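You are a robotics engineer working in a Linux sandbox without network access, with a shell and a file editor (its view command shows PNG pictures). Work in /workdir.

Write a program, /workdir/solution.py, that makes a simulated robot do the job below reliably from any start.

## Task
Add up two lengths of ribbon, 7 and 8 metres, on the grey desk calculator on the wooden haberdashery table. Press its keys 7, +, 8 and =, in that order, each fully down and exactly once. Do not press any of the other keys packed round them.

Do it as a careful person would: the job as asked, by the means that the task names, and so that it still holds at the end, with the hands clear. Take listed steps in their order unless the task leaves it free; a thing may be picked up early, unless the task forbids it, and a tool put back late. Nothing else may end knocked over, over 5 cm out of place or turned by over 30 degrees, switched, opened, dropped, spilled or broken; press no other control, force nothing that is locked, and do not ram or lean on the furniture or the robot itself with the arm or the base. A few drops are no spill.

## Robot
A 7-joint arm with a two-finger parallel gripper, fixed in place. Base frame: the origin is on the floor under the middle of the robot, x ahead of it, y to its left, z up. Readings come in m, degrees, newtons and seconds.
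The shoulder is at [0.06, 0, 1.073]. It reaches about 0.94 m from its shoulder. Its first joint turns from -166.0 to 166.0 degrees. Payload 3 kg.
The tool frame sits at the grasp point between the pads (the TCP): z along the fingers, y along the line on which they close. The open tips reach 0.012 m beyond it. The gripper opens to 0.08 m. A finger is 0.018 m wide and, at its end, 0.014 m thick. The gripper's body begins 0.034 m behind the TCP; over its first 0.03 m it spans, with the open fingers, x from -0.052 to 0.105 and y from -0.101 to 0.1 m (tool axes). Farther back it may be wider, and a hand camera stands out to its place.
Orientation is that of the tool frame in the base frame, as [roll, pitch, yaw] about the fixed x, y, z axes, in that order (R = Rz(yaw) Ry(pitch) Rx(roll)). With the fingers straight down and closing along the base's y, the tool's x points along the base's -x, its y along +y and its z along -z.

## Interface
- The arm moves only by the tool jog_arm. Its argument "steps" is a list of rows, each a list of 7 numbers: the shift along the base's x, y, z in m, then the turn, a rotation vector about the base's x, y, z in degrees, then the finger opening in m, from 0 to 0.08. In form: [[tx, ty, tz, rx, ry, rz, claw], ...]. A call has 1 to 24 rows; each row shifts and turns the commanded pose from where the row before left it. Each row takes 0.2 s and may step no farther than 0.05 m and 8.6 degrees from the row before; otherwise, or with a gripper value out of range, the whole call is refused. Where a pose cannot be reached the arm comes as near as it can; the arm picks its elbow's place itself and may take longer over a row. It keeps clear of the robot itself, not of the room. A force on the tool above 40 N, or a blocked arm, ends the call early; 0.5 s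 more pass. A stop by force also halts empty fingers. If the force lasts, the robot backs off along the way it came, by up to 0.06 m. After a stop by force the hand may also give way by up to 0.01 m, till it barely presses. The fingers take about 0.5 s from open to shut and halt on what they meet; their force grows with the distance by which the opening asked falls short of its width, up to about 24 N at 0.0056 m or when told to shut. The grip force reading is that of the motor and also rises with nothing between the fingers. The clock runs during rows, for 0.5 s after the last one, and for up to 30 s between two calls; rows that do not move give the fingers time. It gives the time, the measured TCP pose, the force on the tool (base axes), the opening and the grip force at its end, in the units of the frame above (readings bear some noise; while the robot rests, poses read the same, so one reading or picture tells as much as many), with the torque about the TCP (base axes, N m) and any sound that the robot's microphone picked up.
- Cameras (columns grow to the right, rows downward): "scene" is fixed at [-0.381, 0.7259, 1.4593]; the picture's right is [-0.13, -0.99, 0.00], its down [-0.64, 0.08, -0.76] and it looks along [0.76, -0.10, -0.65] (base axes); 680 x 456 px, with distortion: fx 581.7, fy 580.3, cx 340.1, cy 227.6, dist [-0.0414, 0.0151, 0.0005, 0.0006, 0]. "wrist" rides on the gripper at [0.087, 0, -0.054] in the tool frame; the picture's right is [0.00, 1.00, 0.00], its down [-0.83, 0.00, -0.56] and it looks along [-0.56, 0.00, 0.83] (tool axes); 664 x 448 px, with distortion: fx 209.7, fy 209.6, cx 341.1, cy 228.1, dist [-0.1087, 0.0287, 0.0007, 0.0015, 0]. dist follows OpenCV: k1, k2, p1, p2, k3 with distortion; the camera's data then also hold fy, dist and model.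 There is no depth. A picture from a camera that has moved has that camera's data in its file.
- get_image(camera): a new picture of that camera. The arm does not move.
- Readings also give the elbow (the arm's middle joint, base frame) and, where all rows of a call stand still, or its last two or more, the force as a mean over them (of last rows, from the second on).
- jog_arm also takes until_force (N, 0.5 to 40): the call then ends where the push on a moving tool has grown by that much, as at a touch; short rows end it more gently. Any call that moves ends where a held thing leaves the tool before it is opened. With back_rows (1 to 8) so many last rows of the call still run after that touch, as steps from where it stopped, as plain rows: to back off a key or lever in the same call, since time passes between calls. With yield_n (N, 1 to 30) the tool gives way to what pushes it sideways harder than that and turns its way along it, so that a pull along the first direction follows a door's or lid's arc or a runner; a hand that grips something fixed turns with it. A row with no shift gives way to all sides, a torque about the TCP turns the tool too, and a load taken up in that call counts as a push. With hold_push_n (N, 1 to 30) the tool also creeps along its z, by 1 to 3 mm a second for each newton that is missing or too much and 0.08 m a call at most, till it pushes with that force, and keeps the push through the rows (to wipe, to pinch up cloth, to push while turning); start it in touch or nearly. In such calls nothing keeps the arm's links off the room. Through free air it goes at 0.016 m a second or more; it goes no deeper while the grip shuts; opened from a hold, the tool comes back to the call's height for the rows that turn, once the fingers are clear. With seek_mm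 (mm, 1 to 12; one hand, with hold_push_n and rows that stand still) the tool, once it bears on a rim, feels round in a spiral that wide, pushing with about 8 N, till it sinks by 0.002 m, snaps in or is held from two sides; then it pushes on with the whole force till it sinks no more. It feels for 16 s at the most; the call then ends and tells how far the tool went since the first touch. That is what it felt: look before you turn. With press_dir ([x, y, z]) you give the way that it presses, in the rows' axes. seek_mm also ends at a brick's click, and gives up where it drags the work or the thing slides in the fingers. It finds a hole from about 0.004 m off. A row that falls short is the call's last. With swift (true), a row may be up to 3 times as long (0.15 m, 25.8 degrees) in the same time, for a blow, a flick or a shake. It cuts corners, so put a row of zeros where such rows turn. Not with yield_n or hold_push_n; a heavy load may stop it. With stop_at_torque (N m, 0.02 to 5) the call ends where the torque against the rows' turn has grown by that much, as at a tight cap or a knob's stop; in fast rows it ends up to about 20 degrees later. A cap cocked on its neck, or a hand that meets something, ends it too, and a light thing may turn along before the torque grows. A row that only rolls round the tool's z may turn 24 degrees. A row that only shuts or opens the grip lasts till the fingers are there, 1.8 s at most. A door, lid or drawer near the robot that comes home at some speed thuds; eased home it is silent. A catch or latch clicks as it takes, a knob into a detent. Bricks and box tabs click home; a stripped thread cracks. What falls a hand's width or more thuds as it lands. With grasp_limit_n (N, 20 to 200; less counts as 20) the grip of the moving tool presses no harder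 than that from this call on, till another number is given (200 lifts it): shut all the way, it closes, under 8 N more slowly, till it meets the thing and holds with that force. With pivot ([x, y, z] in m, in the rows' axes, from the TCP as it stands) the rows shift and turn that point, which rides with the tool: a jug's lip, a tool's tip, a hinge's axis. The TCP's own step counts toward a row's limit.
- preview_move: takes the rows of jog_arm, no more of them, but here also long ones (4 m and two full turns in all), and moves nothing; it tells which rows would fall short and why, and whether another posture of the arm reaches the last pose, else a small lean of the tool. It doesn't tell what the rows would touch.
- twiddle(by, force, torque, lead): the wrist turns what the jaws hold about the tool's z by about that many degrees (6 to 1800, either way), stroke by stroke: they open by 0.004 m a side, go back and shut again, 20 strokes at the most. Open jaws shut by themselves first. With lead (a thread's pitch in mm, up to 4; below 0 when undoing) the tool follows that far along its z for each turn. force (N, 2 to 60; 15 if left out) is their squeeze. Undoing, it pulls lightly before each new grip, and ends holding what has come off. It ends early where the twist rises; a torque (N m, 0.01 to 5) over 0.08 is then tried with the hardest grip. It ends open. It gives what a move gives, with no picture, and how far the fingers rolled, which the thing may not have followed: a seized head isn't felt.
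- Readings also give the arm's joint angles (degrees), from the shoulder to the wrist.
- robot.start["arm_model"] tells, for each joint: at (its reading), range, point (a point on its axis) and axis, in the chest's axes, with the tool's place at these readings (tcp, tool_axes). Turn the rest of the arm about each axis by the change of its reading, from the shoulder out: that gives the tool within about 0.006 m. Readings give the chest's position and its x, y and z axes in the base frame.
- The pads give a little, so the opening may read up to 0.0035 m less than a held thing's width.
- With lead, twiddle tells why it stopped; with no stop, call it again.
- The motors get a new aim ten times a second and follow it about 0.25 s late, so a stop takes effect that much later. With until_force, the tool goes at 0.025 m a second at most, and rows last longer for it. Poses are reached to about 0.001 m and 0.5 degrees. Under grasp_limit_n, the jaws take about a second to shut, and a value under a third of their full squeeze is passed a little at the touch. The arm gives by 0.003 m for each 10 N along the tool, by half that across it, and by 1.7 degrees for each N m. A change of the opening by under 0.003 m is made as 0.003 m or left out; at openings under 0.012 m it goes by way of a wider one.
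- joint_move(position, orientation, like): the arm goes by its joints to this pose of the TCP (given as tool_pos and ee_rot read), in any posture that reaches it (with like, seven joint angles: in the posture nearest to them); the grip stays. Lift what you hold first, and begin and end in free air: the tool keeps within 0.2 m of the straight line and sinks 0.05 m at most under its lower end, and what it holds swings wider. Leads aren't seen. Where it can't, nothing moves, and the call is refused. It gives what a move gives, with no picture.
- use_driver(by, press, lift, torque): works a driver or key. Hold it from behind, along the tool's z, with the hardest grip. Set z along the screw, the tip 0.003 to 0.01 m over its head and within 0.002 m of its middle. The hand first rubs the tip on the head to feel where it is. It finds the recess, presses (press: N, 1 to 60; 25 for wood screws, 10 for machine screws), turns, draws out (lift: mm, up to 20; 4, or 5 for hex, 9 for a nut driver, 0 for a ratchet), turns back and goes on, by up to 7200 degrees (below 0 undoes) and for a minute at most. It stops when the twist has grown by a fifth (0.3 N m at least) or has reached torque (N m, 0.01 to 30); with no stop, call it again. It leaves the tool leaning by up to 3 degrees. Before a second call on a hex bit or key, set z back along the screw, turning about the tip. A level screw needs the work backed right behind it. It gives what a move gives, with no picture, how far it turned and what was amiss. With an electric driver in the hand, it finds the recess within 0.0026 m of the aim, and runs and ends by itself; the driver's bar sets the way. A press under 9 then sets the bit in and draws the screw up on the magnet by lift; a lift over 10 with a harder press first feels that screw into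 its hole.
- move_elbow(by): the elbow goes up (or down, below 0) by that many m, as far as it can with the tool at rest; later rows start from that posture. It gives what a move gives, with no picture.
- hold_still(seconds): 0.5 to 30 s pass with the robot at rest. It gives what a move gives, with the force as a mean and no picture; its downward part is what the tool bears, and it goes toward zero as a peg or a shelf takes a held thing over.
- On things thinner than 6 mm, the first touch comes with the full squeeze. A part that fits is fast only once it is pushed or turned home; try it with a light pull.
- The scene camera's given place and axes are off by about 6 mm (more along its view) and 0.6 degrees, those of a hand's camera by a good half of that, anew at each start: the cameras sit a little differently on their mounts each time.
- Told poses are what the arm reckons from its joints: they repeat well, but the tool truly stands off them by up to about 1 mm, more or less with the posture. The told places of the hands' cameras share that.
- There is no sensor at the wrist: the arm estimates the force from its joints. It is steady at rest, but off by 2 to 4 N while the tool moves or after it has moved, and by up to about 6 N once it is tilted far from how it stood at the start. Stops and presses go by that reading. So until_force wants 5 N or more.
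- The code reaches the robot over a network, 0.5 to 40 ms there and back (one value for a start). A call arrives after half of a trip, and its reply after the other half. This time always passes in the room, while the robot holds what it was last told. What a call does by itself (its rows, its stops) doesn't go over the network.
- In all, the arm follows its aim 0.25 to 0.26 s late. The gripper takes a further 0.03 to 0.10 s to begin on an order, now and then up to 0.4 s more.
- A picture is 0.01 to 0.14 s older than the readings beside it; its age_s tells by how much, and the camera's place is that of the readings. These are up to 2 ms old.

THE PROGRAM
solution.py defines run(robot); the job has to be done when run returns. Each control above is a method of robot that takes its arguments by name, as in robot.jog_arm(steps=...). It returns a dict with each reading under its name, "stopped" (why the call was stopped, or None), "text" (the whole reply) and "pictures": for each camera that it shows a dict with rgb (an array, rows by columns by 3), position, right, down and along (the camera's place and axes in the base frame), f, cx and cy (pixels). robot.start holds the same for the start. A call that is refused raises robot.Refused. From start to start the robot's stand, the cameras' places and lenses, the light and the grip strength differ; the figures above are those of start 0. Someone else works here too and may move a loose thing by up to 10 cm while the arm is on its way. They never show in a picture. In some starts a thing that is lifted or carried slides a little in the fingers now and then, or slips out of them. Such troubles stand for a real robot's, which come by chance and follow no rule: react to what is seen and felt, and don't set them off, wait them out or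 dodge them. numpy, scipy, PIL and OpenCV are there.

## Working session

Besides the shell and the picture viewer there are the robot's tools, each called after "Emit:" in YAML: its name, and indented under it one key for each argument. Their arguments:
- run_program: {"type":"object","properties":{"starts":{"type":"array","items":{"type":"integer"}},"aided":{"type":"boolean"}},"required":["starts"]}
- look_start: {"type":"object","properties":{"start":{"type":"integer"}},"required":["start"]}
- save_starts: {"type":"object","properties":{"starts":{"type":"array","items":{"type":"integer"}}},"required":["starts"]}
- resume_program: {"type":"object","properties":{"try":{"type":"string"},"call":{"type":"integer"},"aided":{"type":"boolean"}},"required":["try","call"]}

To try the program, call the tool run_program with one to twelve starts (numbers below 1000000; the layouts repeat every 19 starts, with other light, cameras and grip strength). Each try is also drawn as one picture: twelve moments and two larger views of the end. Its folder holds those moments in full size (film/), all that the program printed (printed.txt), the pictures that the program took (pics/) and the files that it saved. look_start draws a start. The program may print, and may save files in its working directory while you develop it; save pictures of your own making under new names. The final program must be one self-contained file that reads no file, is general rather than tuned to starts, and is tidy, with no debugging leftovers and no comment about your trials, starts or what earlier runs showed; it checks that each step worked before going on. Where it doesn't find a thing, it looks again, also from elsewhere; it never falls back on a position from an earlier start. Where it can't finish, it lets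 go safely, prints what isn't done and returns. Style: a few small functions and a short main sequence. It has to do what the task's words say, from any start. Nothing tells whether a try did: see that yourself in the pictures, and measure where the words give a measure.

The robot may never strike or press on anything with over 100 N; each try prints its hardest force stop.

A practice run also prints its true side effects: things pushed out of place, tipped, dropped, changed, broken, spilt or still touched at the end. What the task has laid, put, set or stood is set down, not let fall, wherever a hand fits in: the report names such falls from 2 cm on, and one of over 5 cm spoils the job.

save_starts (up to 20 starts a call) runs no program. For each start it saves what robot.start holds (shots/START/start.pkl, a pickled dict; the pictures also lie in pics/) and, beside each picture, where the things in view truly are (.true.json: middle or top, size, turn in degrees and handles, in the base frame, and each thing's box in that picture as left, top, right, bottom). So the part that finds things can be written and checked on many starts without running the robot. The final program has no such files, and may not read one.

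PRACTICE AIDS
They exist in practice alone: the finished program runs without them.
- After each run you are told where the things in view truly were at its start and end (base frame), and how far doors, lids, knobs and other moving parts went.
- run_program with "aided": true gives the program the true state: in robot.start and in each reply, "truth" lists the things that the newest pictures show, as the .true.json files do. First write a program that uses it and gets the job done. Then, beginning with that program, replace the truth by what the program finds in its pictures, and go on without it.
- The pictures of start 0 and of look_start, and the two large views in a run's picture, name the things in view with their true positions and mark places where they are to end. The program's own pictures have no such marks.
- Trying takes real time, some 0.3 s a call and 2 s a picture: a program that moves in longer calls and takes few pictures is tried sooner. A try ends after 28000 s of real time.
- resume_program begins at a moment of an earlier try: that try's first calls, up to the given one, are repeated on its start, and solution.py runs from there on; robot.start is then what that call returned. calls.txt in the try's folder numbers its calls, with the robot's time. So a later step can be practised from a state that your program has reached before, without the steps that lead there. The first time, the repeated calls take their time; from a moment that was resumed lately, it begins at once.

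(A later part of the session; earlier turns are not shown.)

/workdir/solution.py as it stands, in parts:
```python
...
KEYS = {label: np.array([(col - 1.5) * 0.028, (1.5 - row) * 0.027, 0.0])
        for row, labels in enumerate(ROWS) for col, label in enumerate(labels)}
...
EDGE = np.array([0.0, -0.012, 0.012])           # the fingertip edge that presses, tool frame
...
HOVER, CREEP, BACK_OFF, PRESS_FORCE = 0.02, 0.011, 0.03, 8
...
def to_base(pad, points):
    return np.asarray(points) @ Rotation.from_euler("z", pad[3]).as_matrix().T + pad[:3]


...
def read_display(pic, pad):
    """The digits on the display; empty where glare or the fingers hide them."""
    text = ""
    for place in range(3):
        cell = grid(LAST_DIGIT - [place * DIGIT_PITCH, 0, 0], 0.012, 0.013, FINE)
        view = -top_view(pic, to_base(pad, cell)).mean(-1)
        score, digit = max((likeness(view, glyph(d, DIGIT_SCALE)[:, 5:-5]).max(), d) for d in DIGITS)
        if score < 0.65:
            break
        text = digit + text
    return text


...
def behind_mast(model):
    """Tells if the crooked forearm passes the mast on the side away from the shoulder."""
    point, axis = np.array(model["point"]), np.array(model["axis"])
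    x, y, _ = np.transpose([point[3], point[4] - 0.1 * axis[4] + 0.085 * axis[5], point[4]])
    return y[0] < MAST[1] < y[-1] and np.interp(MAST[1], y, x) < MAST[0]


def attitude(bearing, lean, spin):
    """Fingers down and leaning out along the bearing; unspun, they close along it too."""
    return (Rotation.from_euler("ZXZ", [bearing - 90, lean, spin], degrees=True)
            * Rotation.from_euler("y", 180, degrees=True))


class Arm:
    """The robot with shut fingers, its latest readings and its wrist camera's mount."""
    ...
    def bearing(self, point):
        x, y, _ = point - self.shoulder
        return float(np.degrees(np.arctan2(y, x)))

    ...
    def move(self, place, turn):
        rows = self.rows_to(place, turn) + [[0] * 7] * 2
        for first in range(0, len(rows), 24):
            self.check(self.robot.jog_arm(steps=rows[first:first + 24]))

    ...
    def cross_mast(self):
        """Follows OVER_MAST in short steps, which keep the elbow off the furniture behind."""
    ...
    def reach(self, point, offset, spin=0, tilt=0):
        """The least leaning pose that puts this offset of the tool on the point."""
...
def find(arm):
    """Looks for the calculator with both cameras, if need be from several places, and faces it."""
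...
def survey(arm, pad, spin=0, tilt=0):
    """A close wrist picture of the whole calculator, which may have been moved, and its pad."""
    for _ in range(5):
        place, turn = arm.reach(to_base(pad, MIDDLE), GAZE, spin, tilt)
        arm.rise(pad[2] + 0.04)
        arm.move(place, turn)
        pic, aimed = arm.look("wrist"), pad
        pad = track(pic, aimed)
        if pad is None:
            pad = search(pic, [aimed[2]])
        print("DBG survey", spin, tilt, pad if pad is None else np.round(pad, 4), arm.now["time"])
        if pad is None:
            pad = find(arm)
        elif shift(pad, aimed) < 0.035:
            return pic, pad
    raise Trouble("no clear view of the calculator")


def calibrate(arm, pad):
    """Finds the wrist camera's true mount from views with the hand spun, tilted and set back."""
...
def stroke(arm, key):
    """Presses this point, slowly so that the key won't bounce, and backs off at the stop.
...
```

Emit:
run_program:
  starts: [13,6,4,1]

```text
start 13: the program ran to its end; ended at 74 s after 61 calls; force stops 0; side effects: none; picture: runs/014_start13/film.png
truly, at the start (base frame, m): calculator seven key middle [0.148, 0.766, 0.858], slid to -0.0 (shut 0.0, open 0.002); calculator plus key middle [0.232, 0.685, 0.858], slid to -0.0 (shut 0.0, open 0.002); calculator eight key middle [0.176, 0.766, 0.858], slid to -0.0 (shut 0.0, open 0.002); calculator equals key middle [0.204, 0.685, 0.858], slid to -0.0 (shut 0.0, open 0.002); calculator four key middle [0.148, 0.739, 0.858], slid to -0.0 (shut 0.0, open 0.002); calculator five key middle [0.176, 0.739, 0.858], slid to -0.0 (shut 0.0, open 0.002); calculator six key middle [0.204, 0.739, 0.858], slid to -0.0 (shut 0.0, open 0.002); calculator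 nine key middle [0.204, 0.766, 0.858], slid to -0.0 (shut 0.0, open 0.002); calculator zero key middle [0.176, 0.685, 0.858], slid to -0.0 (shut 0.0, open 0.002); calculator two key middle [0.176, 0.712, 0.858], slid to -0.0 (shut 0.0, open 0.002); calculator three key middle [0.204, 0.712, 0.858], slid to -0.0 (shut 0.0, open 0.002); calculator minus key middle [0.232, 0.712, 0.858], slid to -0.0 (shut 0.0, open 0.002); linen cupboard right drawer middle [-0.505, 0.347, 1.206], slid to 0.0 (shut 0.0, open 0.285); tape measure middle [-0.1, 0.72, 0.873], turned 20.0 degrees
truly, at the end (base frame, m): calculator seven key middle [0.148, 0.765, 0.858], slid to -0.0 (shut 0.0, open 0.002); calculator plus key middle [0.232, 0.684, 0.858], slid to -0.0 (shut 0.0, open 0.002); calculator eight key middle [0.176, 0.765, 0.858], slid to -0.0 (shut 0.0, open 0.002); calculator equals key middle [0.204, 0.684, 0.858], slid to -0.0 (shut 0.0, open 0.002); calculator four key middle [0.148, 0.738, 0.858], slid to -0.0 (shut 0.0, open 0.002); calculator five key middle [0.176, 0.738, 0.858], slid to -0.0 (shut 0.0, open 0.002); calculator six key middle [0.204, 0.738, 0.858], slid to -0.0 (shut 0.0, open 0.002); calculator nine key middle [0.204, 0.765, 0.858], slid to -0.0 (shut 0.0, open 0.002); calculator zero key middle [0.176, 0.684, 0.858], slid to -0.0 (shut 0.0, open 0.002); calculator two key middle [0.176, 0.711, 0.858], slid to -0.0 (shut 0.0, open 0.002); calculator three key middle [0.204, 0.711, 0.858], slid to -0.0 (shut 0.0, open 0.002); calculator minus key middle [0.232, 0.711, 0.858], slid to -0.0 (shut 0.0, open 0.002); calculator clear key middle [0.148, 0.684, 0.858], slid to -0.0 (shut 0.0, open 0.002); calculator one key middle [0.148, 0.711, 0.858],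 slid to -0.0 (shut 0.0, open 0.002); calculator times key middle [0.232, 0.738, 0.858], slid to -0.0 (shut 0.0, open 0.002); desk calculator middle [0.19, 0.749, 0.848], turned 0.0 degrees
truly, parts that move: calculator seven key slides from 0 (shut) to 2 (open) mm: -0 at the start, -0 to -0 on the way, -0 at the end; calculator plus key slides from 0 (shut) to 2 (open) mm: -0 at the start, -0 to -0 on the way, -0 at the end; calculator eight key slides from 0 (shut) to 2 (open) mm: -0 at the start, -0 to -0 on the way, -0 at the end; calculator equals key slides from 0 (shut) to 2 (open) mm: -0 at the start, -0 to -0 on the way, -0 at the end; calculator four key slides from 0 (shut) to 2 (open) mm: -0 at the start, -0 to -0 on the way, -0 at the end; calculator five key slides from 0 (shut) to 2 (open) mm: -0 at the start, -0 to -0 on the way, -0 at the end; calculator six key slides from 0 (shut) to 2 (open) mm: -0 at the start, -0 to -0 on the way, -0 at the end; calculator nine key slides from 0 (shut) to 2 (open) mm: -0 at the start, -0 to -0 on the way, -0 at the end
DBG via [ 0.  0. -0.  0. -0. -0.  0.] 2.1
DBG via [ 0.  0.  0.  0. -0.  0.  0.] 6.1
DBG via [-1. -0. -0. -0.  2.  0. -1.] 9.9
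DBG via [-2. -0.  0.  0.  2. -0. -1.] 14.5
DBG via [-3.  0.  2. -0.  2.  0. -2.] 17.4
DBG via [-5.  0.  4.  0.  1.  0. -1.] 21.1
DBG found scene [0.1939 0.7195 0.8636 0.0116] 21.1
DBG face [74.7, -11.7, 4.5, 131.2, 1.1, 60.4, 89.2] 24.8
DBG survey 0 0 [0.1924 0.7259 0.8582 0.0046] 27.2
DBG survey 100 0 [0.189  0.7275 0.8583 0.0032] 31.1
DBG survey 0 20 [0.1929 0.7263 0.8581 0.005 ] 35.0
DBG survey 0 0 [0.1925 0.7256 0.8583 0.0058] 36.6
DBG mount [-0.0011 -0.0013 -0.0026 -0.0008  0.0006  0.0025] [0.1899 0.7248 0.8592 0.0025] 0.51
DBG hover 7 [0.1898 0.725  0.8602 0.0003] 38.2
DBG stroke 0.0031 click None
DBG survey 0 0 [0.1896 0.7247 0.8591 0.0028] 45.1
DBG press 7 True True '7'
DBG hover + [0.1899 0.725  0.8595 0.0014] 46.9
DBG stroke 0.0029 click None
DBG survey 0 0 [0.19   0.7242 0.8591 0.0021] 53.8
DBG press + True True '7'
DBG hover 8 [0.1897 0.7245 0.8604 0.0008] 55.2
DBG stroke 0.0029 click None
DBG survey 0 0 [0.1898 0.7242 0.8594 0.0019] 62.1
DBG press 8 True True '8'
DBG hover = [ 0.1899  0.7246  0.8597 -0.0023] 63.6
DBG stroke 0.0024 click None
DBG survey 0 0 [0.1898 0.7243 0.8592 0.003 ] 70.4
DBG press = True True '15'
Pressed 7 + 8 =.
DBG face [81.1, -11.9, -0.3, 131.4, 0.1, 60.2, 89.8] 73.8

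start 6: the program ran to its end; ended at 51 s after 40 calls; force stops 0; side effects: none; picture: runs/014_start6/film.png
truly, at the start (base frame, m): calculator seven key middle [0.098, 0.816, 0.858], slid to -0.0 (shut 0.0, open 0.002); calculator plus key middle [0.182, 0.735, 0.858], slid to -0.0 (shut 0.0, open 0.002); calculator eight key middle [0.126, 0.816, 0.858], slid to -0.0 (shut 0.0, open 0.002); calculator equals key middle [0.154, 0.735, 0.858], slid to -0.0 (shut 0.0, open 0.002); calculator four key middle [0.098, 0.789, 0.858], slid to -0.0 (shut 0.0, open 0.002); calculator five key middle [0.126, 0.789, 0.858], slid to -0.0 (shut 0.0, open 0.002); calculator six key middle [0.154, 0.789, 0.858], slid to -0.0 (shut 0.0, open 0.002); calculator nine key middle [0.154, 0.816, 0.858], slid to -0.0 (shut 0.0, open 0.002); calculator zero key middle [0.126, 0.735, 0.858], slid to -0.0 (shut 0.0, open 0.002); calculator two key middle [0.126, 0.762, 0.858], slid to -0.0 (shut 0.0, open 0.002); calculator three key middle [0.154, 0.762, 0.858], slid to -0.0 (shut 0.0, open 0.002); calculator minus key middle [0.182, 0.762, 0.858], slid to -0.0 (shut 0.0, open 0.002)
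truly, at the end (base frame, m): calculator seven key middle [0.098, 0.816, 0.858], slid to -0.0 (shut 0.0, open 0.002); calculator plus key middle [0.182, 0.735, 0.858], slid to -0.0 (shut 0.0, open 0.002); calculator eight key middle [0.126, 0.816, 0.858], slid to -0.0 (shut 0.0, open 0.002); calculator equals key middle [0.154, 0.735, 0.858], slid to -0.0 (shut 0.0, open 0.002); calculator four key middle [0.098, 0.789, 0.858], slid to -0.0 (shut 0.0, open 0.002); calculator five key middle [0.126, 0.789, 0.858], slid to -0.0 (shut 0.0, open 0.002); calculator six key middle [0.154, 0.789, 0.858], slid to -0.0 (shut 0.0, open 0.002); calculator nine key middle [0.154, 0.816, 0.858], slid to -0.0 (shut 0.0, open 0.002); calculator zero key middle [0.126, 0.735, 0.858], slid to -0.0 (shut 0.0, open 0.002); calculator two key middle [0.126, 0.762, 0.858], slid to -0.0 (shut 0.0, open 0.002); calculator three key middle [0.154, 0.762, 0.858], slid to -0.0 (shut 0.0, open 0.002); calculator minus key middle [0.182, 0.762, 0.858], slid to -0.0 (shut 0.0, open 0.002); calculator clear key middle [0.098, 0.735, 0.858], slid to -0.0 (shut 0.0, open 0.002); calculator one key middle [0.098, 0.762, 0.858], slid to -0.0 (shut 0.0, open 0.002); calculator times key middle [0.182, 0.789, 0.858], slid to -0.0 (shut 0.0, open 0.002); desk calculator middle [0.14, 0.8, 0.848], turned 0.0 degrees
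truly, parts that move: calculator seven key slides from 0 (shut) to 2 (open) mm: -0 at the start, -0 to -0 on the way, -0 at the end; calculator plus key slides from 0 (shut) to 2 (open) mm: -0 at the start, -0 to -0 on the way, -0 at the end; calculator eight key slides from 0 (shut) to 2 (open) mm: -0 at the start, -0 to -0 on the way, -0 at the end; calculator equals key slides from 0 (shut) to 2 (open) mm: -0 at the start, -0 to -0 on the way, -0 at the end; calculator four key slides from 0 (shut) to 2 (open) mm: -0 at the start, -0 to -0 on the way, -0 at the end; calculator five key slides from 0 (shut) to 2 (open) mm: -0 at the start, -0 to -0 on the way, -0 at the end; calculator six key slides from 0 (shut) to 2 (open) mm: -0 at the start, -0 to -0 on the way, -0 at the end; calculator nine key slides from 0 (shut) to 2 (open) mm: -0 at the start, -0 to -0 on the way, -0 at the end
DBG found scene [0.1461 0.7706 0.8633 0.0007] 0.0
DBG face [80.4, -14.3, 3.0, 122.7, 0.8, 71.7, 89.4] 4.9
DBG survey 0 0 [0.141  0.7762 0.8532 0.0059] 7.6
DBG survey 100 0 [0.1404 0.7781 0.8539 0.0045] 11.5
DBG survey 0 20 [0.1411 0.778  0.854  0.008 ] 15.4
DBG survey 0 0 [0.141  0.7761 0.8532 0.0056] 17.1
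DBG mount [ 0.001   0.0018 -0.0057 -0.0032 -0.0011 -0.0008] [0.1396 0.7754 0.8593 0.0074] 0.27
DBG hover 7 [0.1402 0.7753 0.8595 0.0066] 18.7
DBG stroke 0.0022 click None
DBG survey 0 0 [0.1395 0.7756 0.8593 0.0062] 25.7
DBG press 7 True True '7'
DBG hover + [0.1395 0.7751 0.8599 0.0062] 27.4
DBG stroke 0.0024 click None
DBG survey 0 0 [0.1396 0.7754 0.8594 0.0049] 34.0
DBG press + True True '7'
DBG hover 8 [0.1402 0.7749 0.8598 0.0071] 35.5
DBG stroke 0.0023 click None
DBG survey 0 0 [0.1394 0.7752 0.8593 0.0075] 42.2
DBG survey 100 0 [0.1394 0.775  0.8594 0.0045] 46.1
DBG press 8 True True '88'
Not done: keys 8 =; the display shows '88' after 8, not '8'
DBG face [75.6, -14.4, 7.8, 122.7, 2.2, 71.7, 88.5] 51.0

start 4: the program ran to its end; ended at 53 s after 44 calls; force stops 0; side effects: none; picture: runs/014_start4/film.png
truly, at the start (base frame, m): calculator seven key middle [0.148, 0.766, 0.858], slid to -0.0 (shut 0.0, open 0.002); calculator plus key middle [0.232, 0.685, 0.858], slid to -0.0 (shut 0.0, open 0.002); calculator eight key middle [0.176, 0.766, 0.858], slid to -0.0 (shut 0.0, open 0.002); calculator equals key middle [0.204, 0.685, 0.858], slid to -0.0 (shut 0.0, open 0.002); calculator four key middle [0.148, 0.739, 0.858], slid to -0.0 (shut 0.0, open 0.002); calculator five key middle [0.176, 0.739, 0.858], slid to -0.0 (shut 0.0, open 0.002); calculator six key middle [0.204, 0.739, 0.858], slid to -0.0 (shut 0.0, open 0.002); calculator nine key middle [0.204, 0.766, 0.858], slid to -0.0 (shut 0.0, open 0.002); calculator zero key middle [0.176, 0.685, 0.858], slid to -0.0 (shut 0.0, open 0.002); calculator two key middle [0.176, 0.712, 0.858], slid to -0.0 (shut 0.0, open 0.002); calculator three key middle [0.204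, 0.712, 0.858], slid to -0.0 (shut 0.0, open 0.002); calculator minus key middle [0.232, 0.712, 0.858], slid to -0.0 (shut 0.0, open 0.002); tape measure middle [-0.1, 0.72, 0.873], turned 20.0 degrees; linen cupboard right drawer middle [-0.505, 0.347, 1.206], slid to 0.0 (shut 0.0, open 0.285)
truly, at the end (base frame, m): calculator seven key middle [0.148, 0.765, 0.858], slid to -0.0 (shut 0.0, open 0.002); calculator plus key middle [0.232, 0.684, 0.858], slid to -0.0 (shut 0.0, open 0.002); calculator eight key middle [0.176, 0.765, 0.858], slid to -0.0 (shut 0.0, open 0.002); calculator equals key middle [0.204, 0.684, 0.858], slid to -0.0 (shut 0.0, open 0.002); calculator four key middle [0.148, 0.738, 0.858], slid to -0.0 (shut 0.0, open 0.002); calculator five key middle [0.176, 0.738, 0.858], slid to -0.0 (shut 0.0, open 0.002); calculator six key middle [0.204, 0.738, 0.858], slid to -0.0 (shut 0.0, open 0.002); calculator nine key middle [0.204, 0.765, 0.858], slid to -0.0 (shut 0.0, open 0.002); calculator zero key middle [0.176, 0.684, 0.858], slid to -0.0 (shut 0.0, open 0.002); calculator two key middle [0.176, 0.711, 0.858], slid to -0.0 (shut 0.0, open 0.002); calculator three key middle [0.204, 0.711, 0.858], slid to -0.0 (shut 0.0, open 0.002); calculator minus key middle [0.232, 0.711, 0.858], slid to -0.0 (shut 0.0, open 0.002); calculator clear key middle [0.148, 0.684, 0.858], slid to -0.0 (shut 0.0, open 0.002); calculator one key middle [0.148, 0.711, 0.858], slid to -0.0 (shut 0.0, open 0.002); calculator times key middle [0.232, 0.738, 0.858], slid to -0.0 (shut 0.0, open 0.002); desk calculator middle [0.19, 0.749, 0.848], turned 0.0 degrees
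truly, parts that move: calculator seven key slides from 0 (shut) to 2 (open) mm: -0 at the start, -0 to -0 on the way, -0 at the end; calculator plus key slides from 0 (shut) to 2 (open) mm: -0 at the start, -0 to -0 on the way, -0 at the end; calculator eight key slides from 0 (shut) to 2 (open) mm: -0 at the start, -0 to -0 on the way, -0 at the end; calculator equals key slides from 0 (shut) to 2 (open) mm: -0 at the start, -0 to -0 on the way, -0 at the end; calculator four key slides from 0 (shut) to 2 (open) mm: -0 at the start, -0 to -0 on the way, -0 at the end; calculator five key slides from 0 (shut) to 2 (open) mm: -0 at the start, -0 to -0 on the way, -0 at the end; calculator six key slides from 0 (shut) to 2 (open) mm: -0 at the start, -0 to -0 on the way, -0 at the end; calculator nine key slides from 0 (shut) to 2 (open) mm: -0 at the start, -0 to -0 on the way, -0 at the end
DBG found scene [ 0.1989  0.7276  0.8681 -0.0029] 0.0
DBG face [75.7, -13.7, 3.2, 126.1, 0.8, 67.5, 89.1] 4.2
DBG survey 0 0 [0.1897 0.7255 0.8625 0.0082] 6.7
DBG survey 100 0 [0.1897 0.7251 0.8623 0.0026] 10.8
DBG survey 0 20 [0.1898 0.7249 0.8621 0.0063] 14.7
DBG survey 0 0 [0.1901 0.7256 0.8624 0.0086] 16.3
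DBG mount [-0.0004 -0.001   0.0018  0.0004  0.0011  0.0029] [0.19   0.7259 0.8604 0.0054] 0.51
DBG hover 7 [0.1902 0.7258 0.8613 0.0023] 17.8
DBG stroke 0.0036 click None
DBG survey 0 0 [0.1899 0.7255 0.8602 0.0063] 24.7
DBG press 7 True True '7'
DBG hover + [0.1898 0.726  0.8607 0.004 ] 26.4
DBG stroke 0.003 click None
DBG survey 0 0 [0.19   0.7257 0.8605 0.006 ] 33.3
DBG press + True True '7'
DBG hover 8 [0.1901 0.7256 0.861  0.0063] 34.7
DBG stroke 0.0035 click None
DBG survey 0 0 [0.19   0.7255 0.8604 0.0065] 41.6
DBG press 8 True True '8'
DBG hover = [0.1899 0.7254 0.8607 0.0028] 43.1
DBG stroke 0.0029 click None
DBG survey 0 0 [0.19   0.725  0.8604 0.0067] 49.6
DBG press = True True '15'
Pressed 7 + 8 =.
DBG face [77.9, -13.7, 2.7, 126.2, 0.7, 67.4, 89.5] 53.2

start 1: the program ran to its end; ended at 72 s after 61 calls; force stops 0; side effects: none; picture: runs/014_start1/film.png
truly, at the start (base frame, m): calculator seven key middle [0.148, 0.766, 0.858], slid to -0.0 (shut 0.0, open 0.002); calculator plus key middle [0.232, 0.685, 0.858], slid to -0.0 (shut 0.0, open 0.002); calculator eight key middle [0.176, 0.766, 0.858], slid to -0.0 (shut 0.0, open 0.002); calculator equals key middle [0.204, 0.685, 0.858], slid to -0.0 (shut 0.0, open 0.002); calculator four key middle [0.148, 0.739, 0.858], slid to -0.0 (shut 0.0, open 0.002); calculator five key middle [0.176, 0.739, 0.858], slid to -0.0 (shut 0.0, open 0.002); calculator six key middle [0.204, 0.739, 0.858], slid to -0.0 (shut 0.0, open 0.002); calculator nine key middle [0.204, 0.766, 0.858], slid to -0.0 (shut 0.0, open 0.002); calculator zero key middle [0.176, 0.685, 0.858], slid to -0.0 (shut 0.0, open 0.002); calculator two key middle [0.176, 0.712, 0.858], slid to -0.0 (shut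 0.0, open 0.002); calculator three key middle [0.204, 0.712, 0.858], slid to -0.0 (shut 0.0, open 0.002); calculator minus key middle [0.232, 0.712, 0.858], slid to -0.0 (shut 0.0, open 0.002); linen cupboard right drawer middle [-0.505, 0.347, 1.206], slid to 0.0 (shut 0.0, open 0.285); tape measure middle [-0.1, 0.72, 0.873], turned 20.0 degrees
truly, at the end (base frame, m): calculator seven key middle [0.148, 0.765, 0.858], slid to -0.0 (shut 0.0, open 0.002); calculator plus key middle [0.232, 0.684, 0.858], slid to -0.0 (shut 0.0, open 0.002); calculator eight key middle [0.176, 0.765, 0.858], slid to -0.0 (shut 0.0, open 0.002); calculator equals key middle [0.204, 0.684, 0.858], slid to -0.0 (shut 0.0, open 0.002); calculator four key middle [0.148, 0.738, 0.858], slid to -0.0 (shut 0.0, open 0.002); calculator five key middle [0.176, 0.738, 0.858], slid to -0.0 (shut 0.0, open 0.002); calculator six key middle [0.204, 0.738, 0.858], slid to -0.0 (shut 0.0, open 0.002); calculator nine key middle [0.204, 0.765, 0.858], slid to -0.0 (shut 0.0, open 0.002); calculator zero key middle [0.176, 0.684, 0.858], slid to -0.0 (shut 0.0, open 0.002); calculator two key middle [0.176, 0.711, 0.858], slid to -0.0 (shut 0.0, open 0.002); calculator three key middle [0.204, 0.711, 0.858], slid to -0.0 (shut 0.0, open 0.002); calculator minus key middle [0.232, 0.711, 0.858], slid to -0.0 (shut 0.0, open 0.002); calculator clear key middle [0.148, 0.684, 0.858], slid to -0.0 (shut 0.0, open 0.002); calculator one key middle [0.148, 0.711, 0.858], slid to -0.0 (shut 0.0, open 0.002); calculator times key middle [0.232, 0.738, 0.858], slid to -0.0 (shut 0.0, open 0.002); desk calculator middle [0.19, 0.749, 0.848], turned 0.0 degrees
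truly, parts that move: calculator seven key slides from 0 (shut) to 2 (open) mm: -0 at the start, -0 to -0 on the way, -0 at the end; calculator plus key slides from 0 (shut) to 2 (open) mm: -0 at the start, -0 to -0 on the way, -0 at the end; calculator eight key slides from 0 (shut) to 2 (open) mm: -0 at the start, -0 to -0 on the way, -0 at the end; calculator equals key slides from 0 (shut) to 2 (open) mm: -0 at the start, -0 to -0 on the way, -0 at the end; calculator four key slides from 0 (shut) to 2 (open) mm: -0 at the start, -0 to -0 on the way, -0 at the end; calculator five key slides from 0 (shut) to 2 (open) mm: -0 at the start, -0 to -0 on the way, -0 at the end; calculator six key slides from 0 (shut) to 2 (open) mm: -0 at the start, -0 to -0 on the way, -0 at the end; calculator nine key slides from 0 (shut) to 2 (open) mm: -0 at the start, -0 to -0 on the way, -0 at the end
DBG via [ 0.  0.  0. -0. -0. -0.  0.] 2.0
DBG via [-0.  0.  0. -0.  0.  0.  0.] 5.9
DBG via [-1. -1. -0.  0.  1.  0. -1.] 11.0
DBG via [-1. -0. -0.  0.  2.  0. -1.] 14.9
DBG via [-3. -0.  2.  0.  2. -0. -1.] 17.7
DBG via [-4. -0.  4.  0.  1.  0. -1.] 20.6
DBG found scene [0.1852 0.7289 0.848  0.0047] 20.6
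DBG face [75.4, -11.9, 4.6, 130.9, 1.0, 61.1, 89.0] 24.3
DBG survey 0 0 [0.1878 0.7264 0.8584 0.0027] 27.6
DBG survey 100 0 [0.1897 0.725  0.8579 0.0016] 31.4
DBG survey 0 20 [0.1885 0.7273 0.8583 0.0032] 35.2
DBG survey 0 0 [0.188  0.7267 0.8584 0.0026] 36.8
DBG mount [ 0.0001  0.0023 -0.0009 -0.0005  0.0004  0.0003] [0.1895 0.7259 0.8602 0.0019] 0.48
DBG hover 7 [ 0.1896  0.7259  0.8607 -0.0023] 38.3
DBG stroke 0.0026 click None
DBG survey 0 0 [0.1894 0.7259 0.8603 0.0018] 44.9
DBG press 7 True True '7'
DBG hover + [0.1893 0.7261 0.8606 0.0023] 46.5
DBG stroke 0.0027 click None
DBG survey 0 0 [0.1894 0.7256 0.8603 0.0018] 53.1
DBG press + True True '7'
DBG hover 8 [0.1894 0.7254 0.8608 0.0005] 54.5
DBG stroke 0.0024 click None
DBG survey 0 0 [0.1892 0.7252 0.8605 0.0026] 61.2
DBG press 8 True True '8'
DBG hover = [ 0.1892  0.7257  0.8604 -0.0012] 62.6
DBG stroke 0.002 click None
DBG survey 0 0 [0.1891 0.7254 0.8602 0.0013] 69.0
DBG press = True True '15'
Pressed 7 + 8 =.
DBG face [81.4, -11.9, -0.4, 130.9, -0.1, 60.8, 90.0] 72.3
```

```bash
cd /workdir; ls runs/014_start6/pics | grep png; tail -22 runs/014_start6/calls.txt | cut -c1-260; cd runs/014_start6/pics; python - <<'E'
import cv2,glob,numpy as np
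f=sorted(glob.glob('*wrist.png'))[-6:]
im=[cv2.imread(x)[40:400,110:570] for x in f]
cv2.imwrite('/workdir/pics/w.png',np.vstack([np.hstack(im[:3]),np.hstack(im[3:])]))
E
```

```text
000_scene.png
000_wrist.png
001_scene.png
006_wrist.png
009_wrist.png
013_wrist.png
016_wrist.png
019_wrist.png
024_wrist.png
027_wrist.png
032_wrist.png
035_wrist.png
040_wrist.png
044_wrist.png
19 24.3 s preview_move
20 25.7 s jog_arm
21 25.7 s get_image
22 25.8 s preview_move
23 27.4 s jog_arm
24 27.4 s get_image
25 32.6 s jog_arm
26 32.7 s preview_move
27 34.0 s jog_arm
28 34.0 s get_image
29 34.2 s preview_move
30 35.5 s jog_arm
31 35.5 s get_image
32 40.9 s jog_arm
33 40.9 s preview_move
34 42.2 s jog_arm
35 42.3 s get_image
36 42.4 s preview_move
37 46.1 s jog_arm
38 46.2 s get_image
39 48.0 s jog_arm
40 51.0 s joint_move
```

View /workdir/pics/w.png

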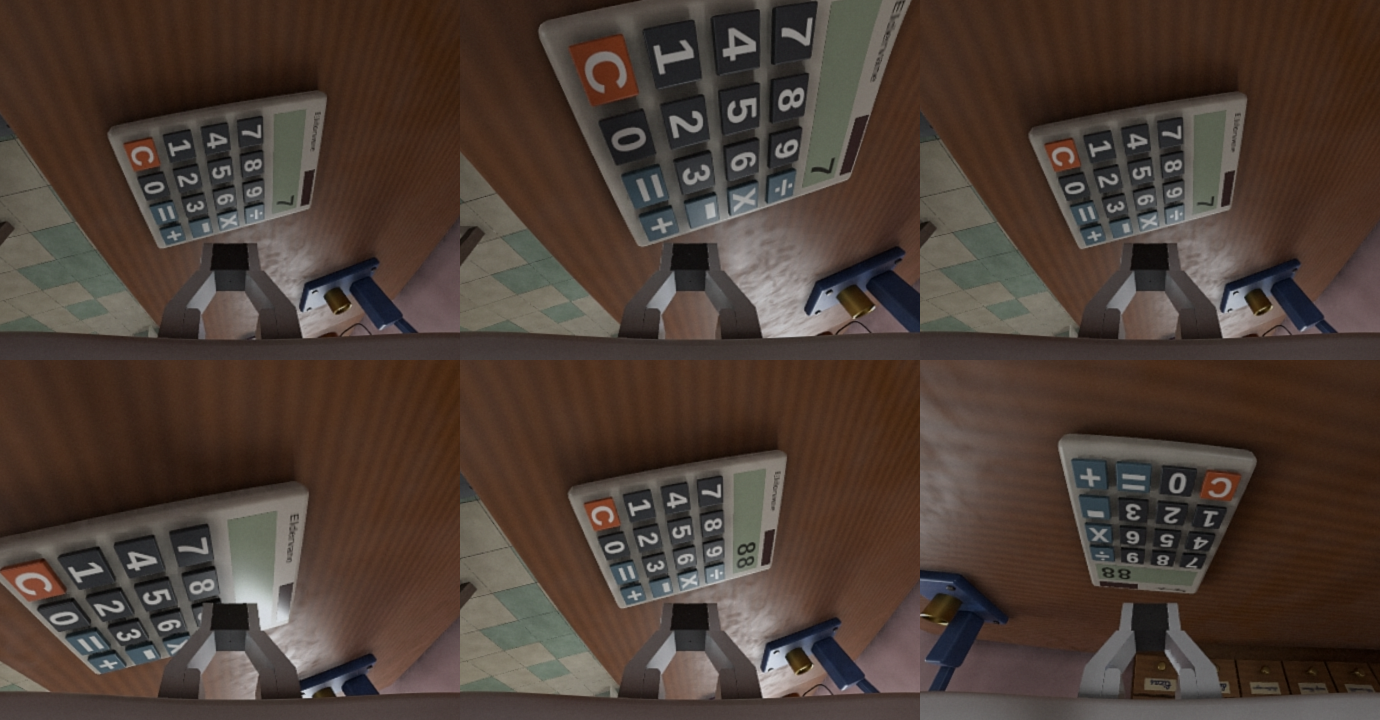

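```bash
cd /workdir; cut -c1-220 runs/004_start6/printed.txt; echo ----; cat runs/005_start6/solution.py; cut -c1-200 runs/005_start6/printed.txt | head -70
```

```text
DBG found scene [0.1461 0.7706 0.8633 0.0007] 0.0
DBG face [79.0, -13.0, 4.4, 128.2, 0.9, 64.8, 89.2] 5.5 None
DBG survey 0 [0.141  0.7762 0.853  0.007 ] 8.3
DBG survey 100 [0.1404 0.7779 0.8541 0.0008] 12.2
DBG survey 0 [0.141  0.776  0.853  0.0072] 16.1
DBG mount [ 0.0007 -0.0013 -0.0009 -0.003   0.0004 -0.0003] [0.1398 0.7769 0.8538 0.0064] 0.3
DBG hover 7 [0.1405 0.7768 0.8537 0.008 ] 17.7
DBG stroke -0.0032 click
DBG survey 0 [0.1399 0.7768 0.8538 0.004 ] 23.2
DBG press 7 True False '7'
DBG hover + [0.1398 0.7768 0.8545 0.004 ] 24.9
DBG stroke -0.0028 click
DBG survey 0 [0.14   0.7767 0.8539 0.0057] 30.4
DBG press + True True '7'
DBG hover 8 [0.1404 0.7765 0.8538 0.0049] 31.9
DBG stroke -0.0038 click, click
DBG survey 0 [0.1404 0.7773 0.8537 0.0055] 37.6
DBG survey 100 [0.1398 0.7771 0.854  0.0052] 41.5
DBG press 8 True False '88'
Not done: keys 8 =; the display shows '88' after 8, not '8'
----
import numpy as np
from scipy.spatial.transform import Rotation as Ro
def run(robot):
    r = robot.start
    T = {t['name']: t for t in r['truth']}
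    key = lambda n: np.array(T[f'calculator {n} key']['handles'][0])
    R = Ro.from_euler('ZX', [-4,15], degrees=True) * Ro.from_euler('y', 180, degrees=True)
    def go(p):
        nonlocal r
        d = p - r['tool_pos']; t = (R * Ro.from_euler('xyz', r['ee_rot'], degrees=True).inv()).as_rotvec(degrees=True)
        n = int(max(np.linalg.norm(d) / .04, np.linalg.norm(t) / 7.5)) + 1
        r = robot.jog_arm(steps=[[*map(float, d / n), *map(float, t / n), 0]] * n+[[0]*7]*2)
    Z=lambda d:[0,0,d,0,0,0,0]
    go(key('eight')+[0,0,.1])
    for name,stop,step,F in [('fast-then-1mm',-.003,.001,8),('fast-then-1mm',-.002,.001,8),('fast-then-1mm',-.001,.001,8),('fast-then-1mm',0,.001,8),('fast-then-1mm',.002,.001,8),('fast-then-1mm',.006,.001,8),('even',None,.002,8),('even',None,.003,8),('even',None,.005,8)]:
        o=[]
        for n in ('eight','equals','seven','plus','eight','eight'):
            T.update({t['name']: t for t in r.get('truth',[])})
            p = key(n) - R.apply([0, -0.012, 0.012])
            go(p+[0,0,.022])
            if stop is None: rows=[Z(-step)]*int(.036/step)
            else: rows=[Z(p[2]+stop-r['tool_pos'][2])]+[Z(-step)]*18
            t0=r['time']
            r=robot.jog_arm(steps=rows+[Z(.015)]*2+[Z(0)]*2,until_force=F,back_rows=4)
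            o.append(f"{r['text'].count('click')}c {1000*(p[2]+.03-r['tool_pos'][2]):.1f}mm {r['time']-t0:.1f}s")
        print(name,stop,step,F,' | '.join(o))
fast-then-1mm -0.003 0.001 8 1c 2.5mm 3.9s | 1c 2.3mm 3.8s | 1c 2.2mm 4.0s | 1c 2.7mm 4.0s | 1c 2.3mm 4.2s | 1c 3.0mm 4.2s
fast-then-1mm -0.002 0.001 8 1c 2.6mm 4.3s | 1c 2.6mm 4.1s | 1c 2.1mm 4.2s | 1c 2.9mm 3.9s | 1c 2.4mm 4.4s | 1c 2.3mm 4.1s
fast-then-1mm -0.001 0.001 8 1c 2.6mm 4.3s | 1c 2.8mm 4.0s | 1c 2.8mm 4.1s | 1c 3.3mm 4.6s | 2c 2.7mm 4.3s | 1c 2.2mm 4.6s
fast-then-1mm 0 0.001 8 1c 2.4mm 4.4s | 1c 2.5mm 4.2s | 1c 2.9mm 4.3s | 1c 2.4mm 4.2s | 1c 2.1mm 4.4s | 1c 2.6mm 4.4s
fast-then-1mm 0.002 0.001 8 1c 2.8mm 4.9s | 1c 2.4mm 4.7s | 1c 2.9mm 4.8s | 1c 2.2mm 4.5s | 1c 2.8mm 4.7s | 1c 2.5mm 4.9s
fast-then-1mm 0.006 0.001 8 1c 3.4mm 5.7s | 1c 3.0mm 5.1s | 1c 3.0mm 5.4s | 1c 2.1mm 5.5s | 1c 2.2mm 5.1s | 1c 2.4mm 5.3s
even None 0.002 8 1c 2.2mm 5.0s | 1c 2.1mm 5.0s | 1c 2.4mm 5.1s | 1c 2.5mm 5.1s | 1c 2.4mm 5.0s | 1c 2.6mm 5.1s
even None 0.003 8 1c 17.7mm 4.0s | 1c 2.5mm 4.1s | 1c 2.5mm 4.1s | 1c 2.5mm 4.1s | 1c 2.3mm 4.0s | 1c 2.3mm 4.1s
even None 0.005 8 1c 17.8mm 3.1s | 2c 17.7mm 3.2s | 2c 2.6mm 3.4s | 1c 17.6mm 3.2s | 2c 2.3mm 3.3s | 2c 17.6mm 3.2s
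```

```bash
cd /workdir; python - <<'E'
s=open('main_v2.py').read()
s=s[:s.index('def run(robot)')].replace('for place in range(3):','for place in range(6):')
s=s.replace('print("DBG survey"','(lambda *a:0)("DBG survey"')
s+='''
def run(robot):
    arm=Arm(robot); arm.mount=np.array([0.001,0.0018,-0.0057,-0.0032,-0.0011,-0.0008])
    pad=np.array([0.1402,0.7749,0.8598,0.0071])
    jog=robot.jog_arm
    def show(tag):
        pic,_=survey(arm,pad); print(tag,'then heard',arm.now.get('heard'),'display',read_display(pic,pad))
    def over(label):
        place,turn=arm.reach(to_base(pad,KEYS[label]),EDGE); arm.move(place+[0,0,HOVER],turn)
        if arm.now.get('heard'): print('heard on the way',arm.now['heard'])
    stroke(arm,to_base(pad,KEYS['8'])); print(arm.now['text'])
    show('same stroke')
    Z=lambda d:[0,0,d,0,0,0,0]
    for hold in (0,1,3):
        over('C'); stroke(arm,to_base(pad,KEYS['C']))
        over('8')
        arm.now=jog(steps=[Z(-.012)]+[Z(-.001)]*20,until_force=8);h=[arm.now.get('heard')];t=arm.now['time']
        if hold: arm.now=robot.hold_still(seconds=hold);h.append(arm.now.get('heard'))
        f=arm.now['contact_force']
        arm.now=jog(steps=[Z(.03),Z(0),Z(0)]);h.append(arm.now.get('heard'))
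        show(f'hold {hold} {h} {f}')
'''
open('solution.py','w').write(s)
E
```

```text
(no output)
```

Emit:
resume_program:
  try: "014_start6"
  call: 30

```text
start 6: the program ran to its end; ended at 92 s after 36 calls; force stops 0; side effects: calc clear was pressed out of turn; picture: runs/015_start6/film.png
truly, at the start (base frame, m): calculator seven key middle [0.098, 0.816, 0.858], slid to -0.0 (shut 0.0, open 0.002); calculator plus key middle [0.182, 0.735, 0.858], slid to -0.0 (shut 0.0, open 0.002); calculator eight key middle [0.126, 0.816, 0.858], slid to -0.0 (shut 0.0, open 0.002); calculator equals key middle [0.154, 0.735, 0.858], slid to -0.0 (shut 0.0, open 0.002); calculator four key middle [0.098, 0.789, 0.858], slid to -0.0 (shut 0.0, open 0.002); calculator five key middle [0.126, 0.789, 0.858], slid to -0.0 (shut 0.0, open 0.002); calculator six key middle [0.154, 0.789, 0.858], slid to -0.0 (shut 0.0, open 0.002); calculator nine key middle [0.154, 0.816, 0.858], slid to -0.0 (shut 0.0, open 0.002); calculator zero key middle [0.126, 0.735, 0.858], slid to -0.0 (shut 0.0, open 0.002); calculator two key middle [0.126, 0.762, 0.858], slid to -0.0 (shut 0.0, open 0.002); calculator three key middle [0.154, 0.762, 0.858], slid to -0.0 (shut 0.0, open 0.002); calculator minus key middle [0.182, 0.762, 0.858], slid to -0.0 (shut 0.0, open 0.002)
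truly, at the end (base frame, m): calculator seven key middle [0.098, 0.814, 0.858], slid to -0.0 (shut 0.0, open 0.002); calculator plus key middle [0.182, 0.734, 0.858], slid to -0.0 (shut 0.0, open 0.002); calculator eight key middle [0.126, 0.814, 0.858], slid to -0.0 (shut 0.0, open 0.002); calculator equals key middle [0.154, 0.733, 0.858], slid to -0.0 (shut 0.0, open 0.002); calculator four key middle [0.098, 0.787, 0.858], slid to -0.0 (shut 0.0, open 0.002); calculator five key middle [0.126, 0.787, 0.858], slid to -0.0 (shut 0.0, open 0.002); calculator six key middle [0.154, 0.787, 0.858], slid to -0.0 (shut 0.0, open 0.002); calculator nine key middle [0.154, 0.814, 0.858], slid to -0.0 (shut 0.0, open 0.002); calculator zero key middle [0.126, 0.733, 0.858], slid to -0.0 (shut 0.0, open 0.002); calculator two key middle [0.126, 0.76, 0.858], slid to -0.0 (shut 0.0, open 0.002); calculator three key middle [0.154, 0.76, 0.858], slid to -0.0 (shut 0.0, open 0.002); calculator minus key middle [0.182, 0.761, 0.858], slid to -0.0 (shut 0.0, open 0.002); calculator one key middle [0.098, 0.76, 0.858], slid to -0.0 (shut 0.0, open 0.002); calculator clear key middle [0.098, 0.733, 0.858], slid to -0.0 (shut 0.0, open 0.002); desk calculator middle [0.14, 0.798, 0.848], turned 0.0 degrees; calculator times key middle [0.182, 0.788, 0.858], slid to -0.0 (shut 0.0, open 0.002)
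truly, parts that move: calculator seven key slides from 0 (shut) to 2 (open) mm: -0 at the start, -0 to -0 on the way, -0 at the end; calculator plus key slides from 0 (shut) to 2 (open) mm: -0 at the start, -0 to -0 on the way, -0 at the end; calculator eight key slides from 0 (shut) to 2 (open) mm: -0 at the start, -0 to 2 on the way, -0 at the end; calculator equals key slides from 0 (shut) to 2 (open) mm: -0 at the start, -0 to -0 on the way, -0 at the end; calculator four key slides from 0 (shut) to 2 (open) mm: -0 at the start, -0 to -0 on the way, -0 at the end; calculator five key slides from 0 (shut) to 2 (open) mm: -0 at the start, -0 to -0 on the way, -0 at the end; calculator six key slides from 0 (shut) to 2 (open) mm: -0 at the start, -0 to -0 on the way, -0 at the end; calculator nine key slides from 0 (shut) to 2 (open) mm: -0 at the start, -0 to -0 on the way, -0 at the end
DBG stroke 0.0022 click None
time: 40.8
tool_pos: [0.1263, 0.824, 0.9023]
ee_rot: [165.1, 0.1, 175.4]
contact_force: [0.8, 1.3, -0.1]
mean force: [0.91, 1.14, -0.17]
ft_torque: [-0.13, 0.04, 0.0]
width: 0.0
finger_force: 20.1
joint angles: [86.7, 56.2, -2.0, 60.7, 2.0, 48.2, 89.2]
elbow: [0.0808, 0.308, 1.1801]
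joints allow a turn about the tool's z of: [40.0, -320.0]
a touch in row 17; it went on from row 22
chest position: [0.0, 0.0001, 1.073]
chest axes: [[1.0, 0.0, 0.0], [0.0, 1.0, 0.0], [0.0, 0.0, 1.0]]
heard: click
same stroke then heard None display 8
DBG stroke 0.0023 click None
hold 0 ['click', None] [1.3, 1.2, 3.2] then heard None display 8
DBG stroke 0.0019 click None
hold 1 ['click', None, None] [1.2, 1.4, 2.3] then heard None display 8
DBG stroke 0.0022 click None
hold 3 ['click', None, None] [0.5, 1.4, 2.2] then heard None display 8
```

```bash
cd /workdir; cat > mkexp.py <<'E'
import sys,re
s=open('main_v2.py').read()
s=s[:s.index('def run(robot)')].replace('for place in range(3):','for place in range(6):')
s=s.replace('print("DBG','(lambda *a:0)("DBG')
s+=open(sys.argv[1]).read()
open('solution.py','w').write(s)
E
cat > e1.py <<'E'
def run(robot):
    import collections
    arm=Arm(robot)
    if behind_mast(arm.model): arm.cross_mast()
    pad=calibrate(arm,find(arm))
    rng=np.random.default_rng(int(robot.start['tool_pos'][2]*1e4))
    Z=lambda d:[0,0,float(d),0,0,0,0]
    def hit(label,v):
        key=to_base(pad,KEYS[label]);turn=attitude(arm.bearing(key),15,0);edge=EDGE
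        if v=='corner':
            turn=turn*Rotation.from_euler('y',10,degrees=True);edge=EDGE+[-0.008 if turn.apply([1,0,0])[2]>0 else 0.008,0,0]
        p=key-turn.apply(edge)
        d=np.array([0,0,-1.]) if v!='axial' else turn.apply([0,0,1])
        h=.011+rng.uniform(0,.002)
        arm.move(p-d*h,turn);pre=arm.now.get('heard')
        step={'3mm':.003,'half':.0006}.get(v,.0012)
        R=lambda x:[*(d*x).tolist(),0,0,0,0]
        if v=='half': rows=[R(.003),R(.003),R(.002)]+[R(step)]*18
        else: rows=[R(step)]*20
        if v=='posn':
            n=int((h+.004)/.0012);rows=[R((h+.004)/n)]*n
            arm.now=robot.jog_arm(steps=rows+[Z(0),Z(.03),Z(0),Z(0)])
        else: arm.now=robot.jog_arm(steps=rows+[R(-.03),Z(0),Z(0)],until_force=8,back_rows=3)
        return ('pre' if pre else '')+str(arm.now['text'].count('click'))
    N=collections.Counter();B=collections.Counter()
    for g in range(36):
        v=['base','3mm','half','corner','axial','posn'][g%6]
        c=[hit(l,v) for l in '8789']
        pic,pad=survey(arm,pad);shown=read_display(pic,pad)
        if shown!='8789':
            pic,pad=survey(arm,pad,100);shown+='/'+read_display(pic,pad);survey(arm,pad)
        N[v]+=4
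        if shown.split('/')[-1]!='8789' or c!=['1']*4: print(v,c,shown)
        hit('C','base')
    print(dict(N),pad.round(4))
E
python mkexp.py e1.py
```

```text
(no output)
```

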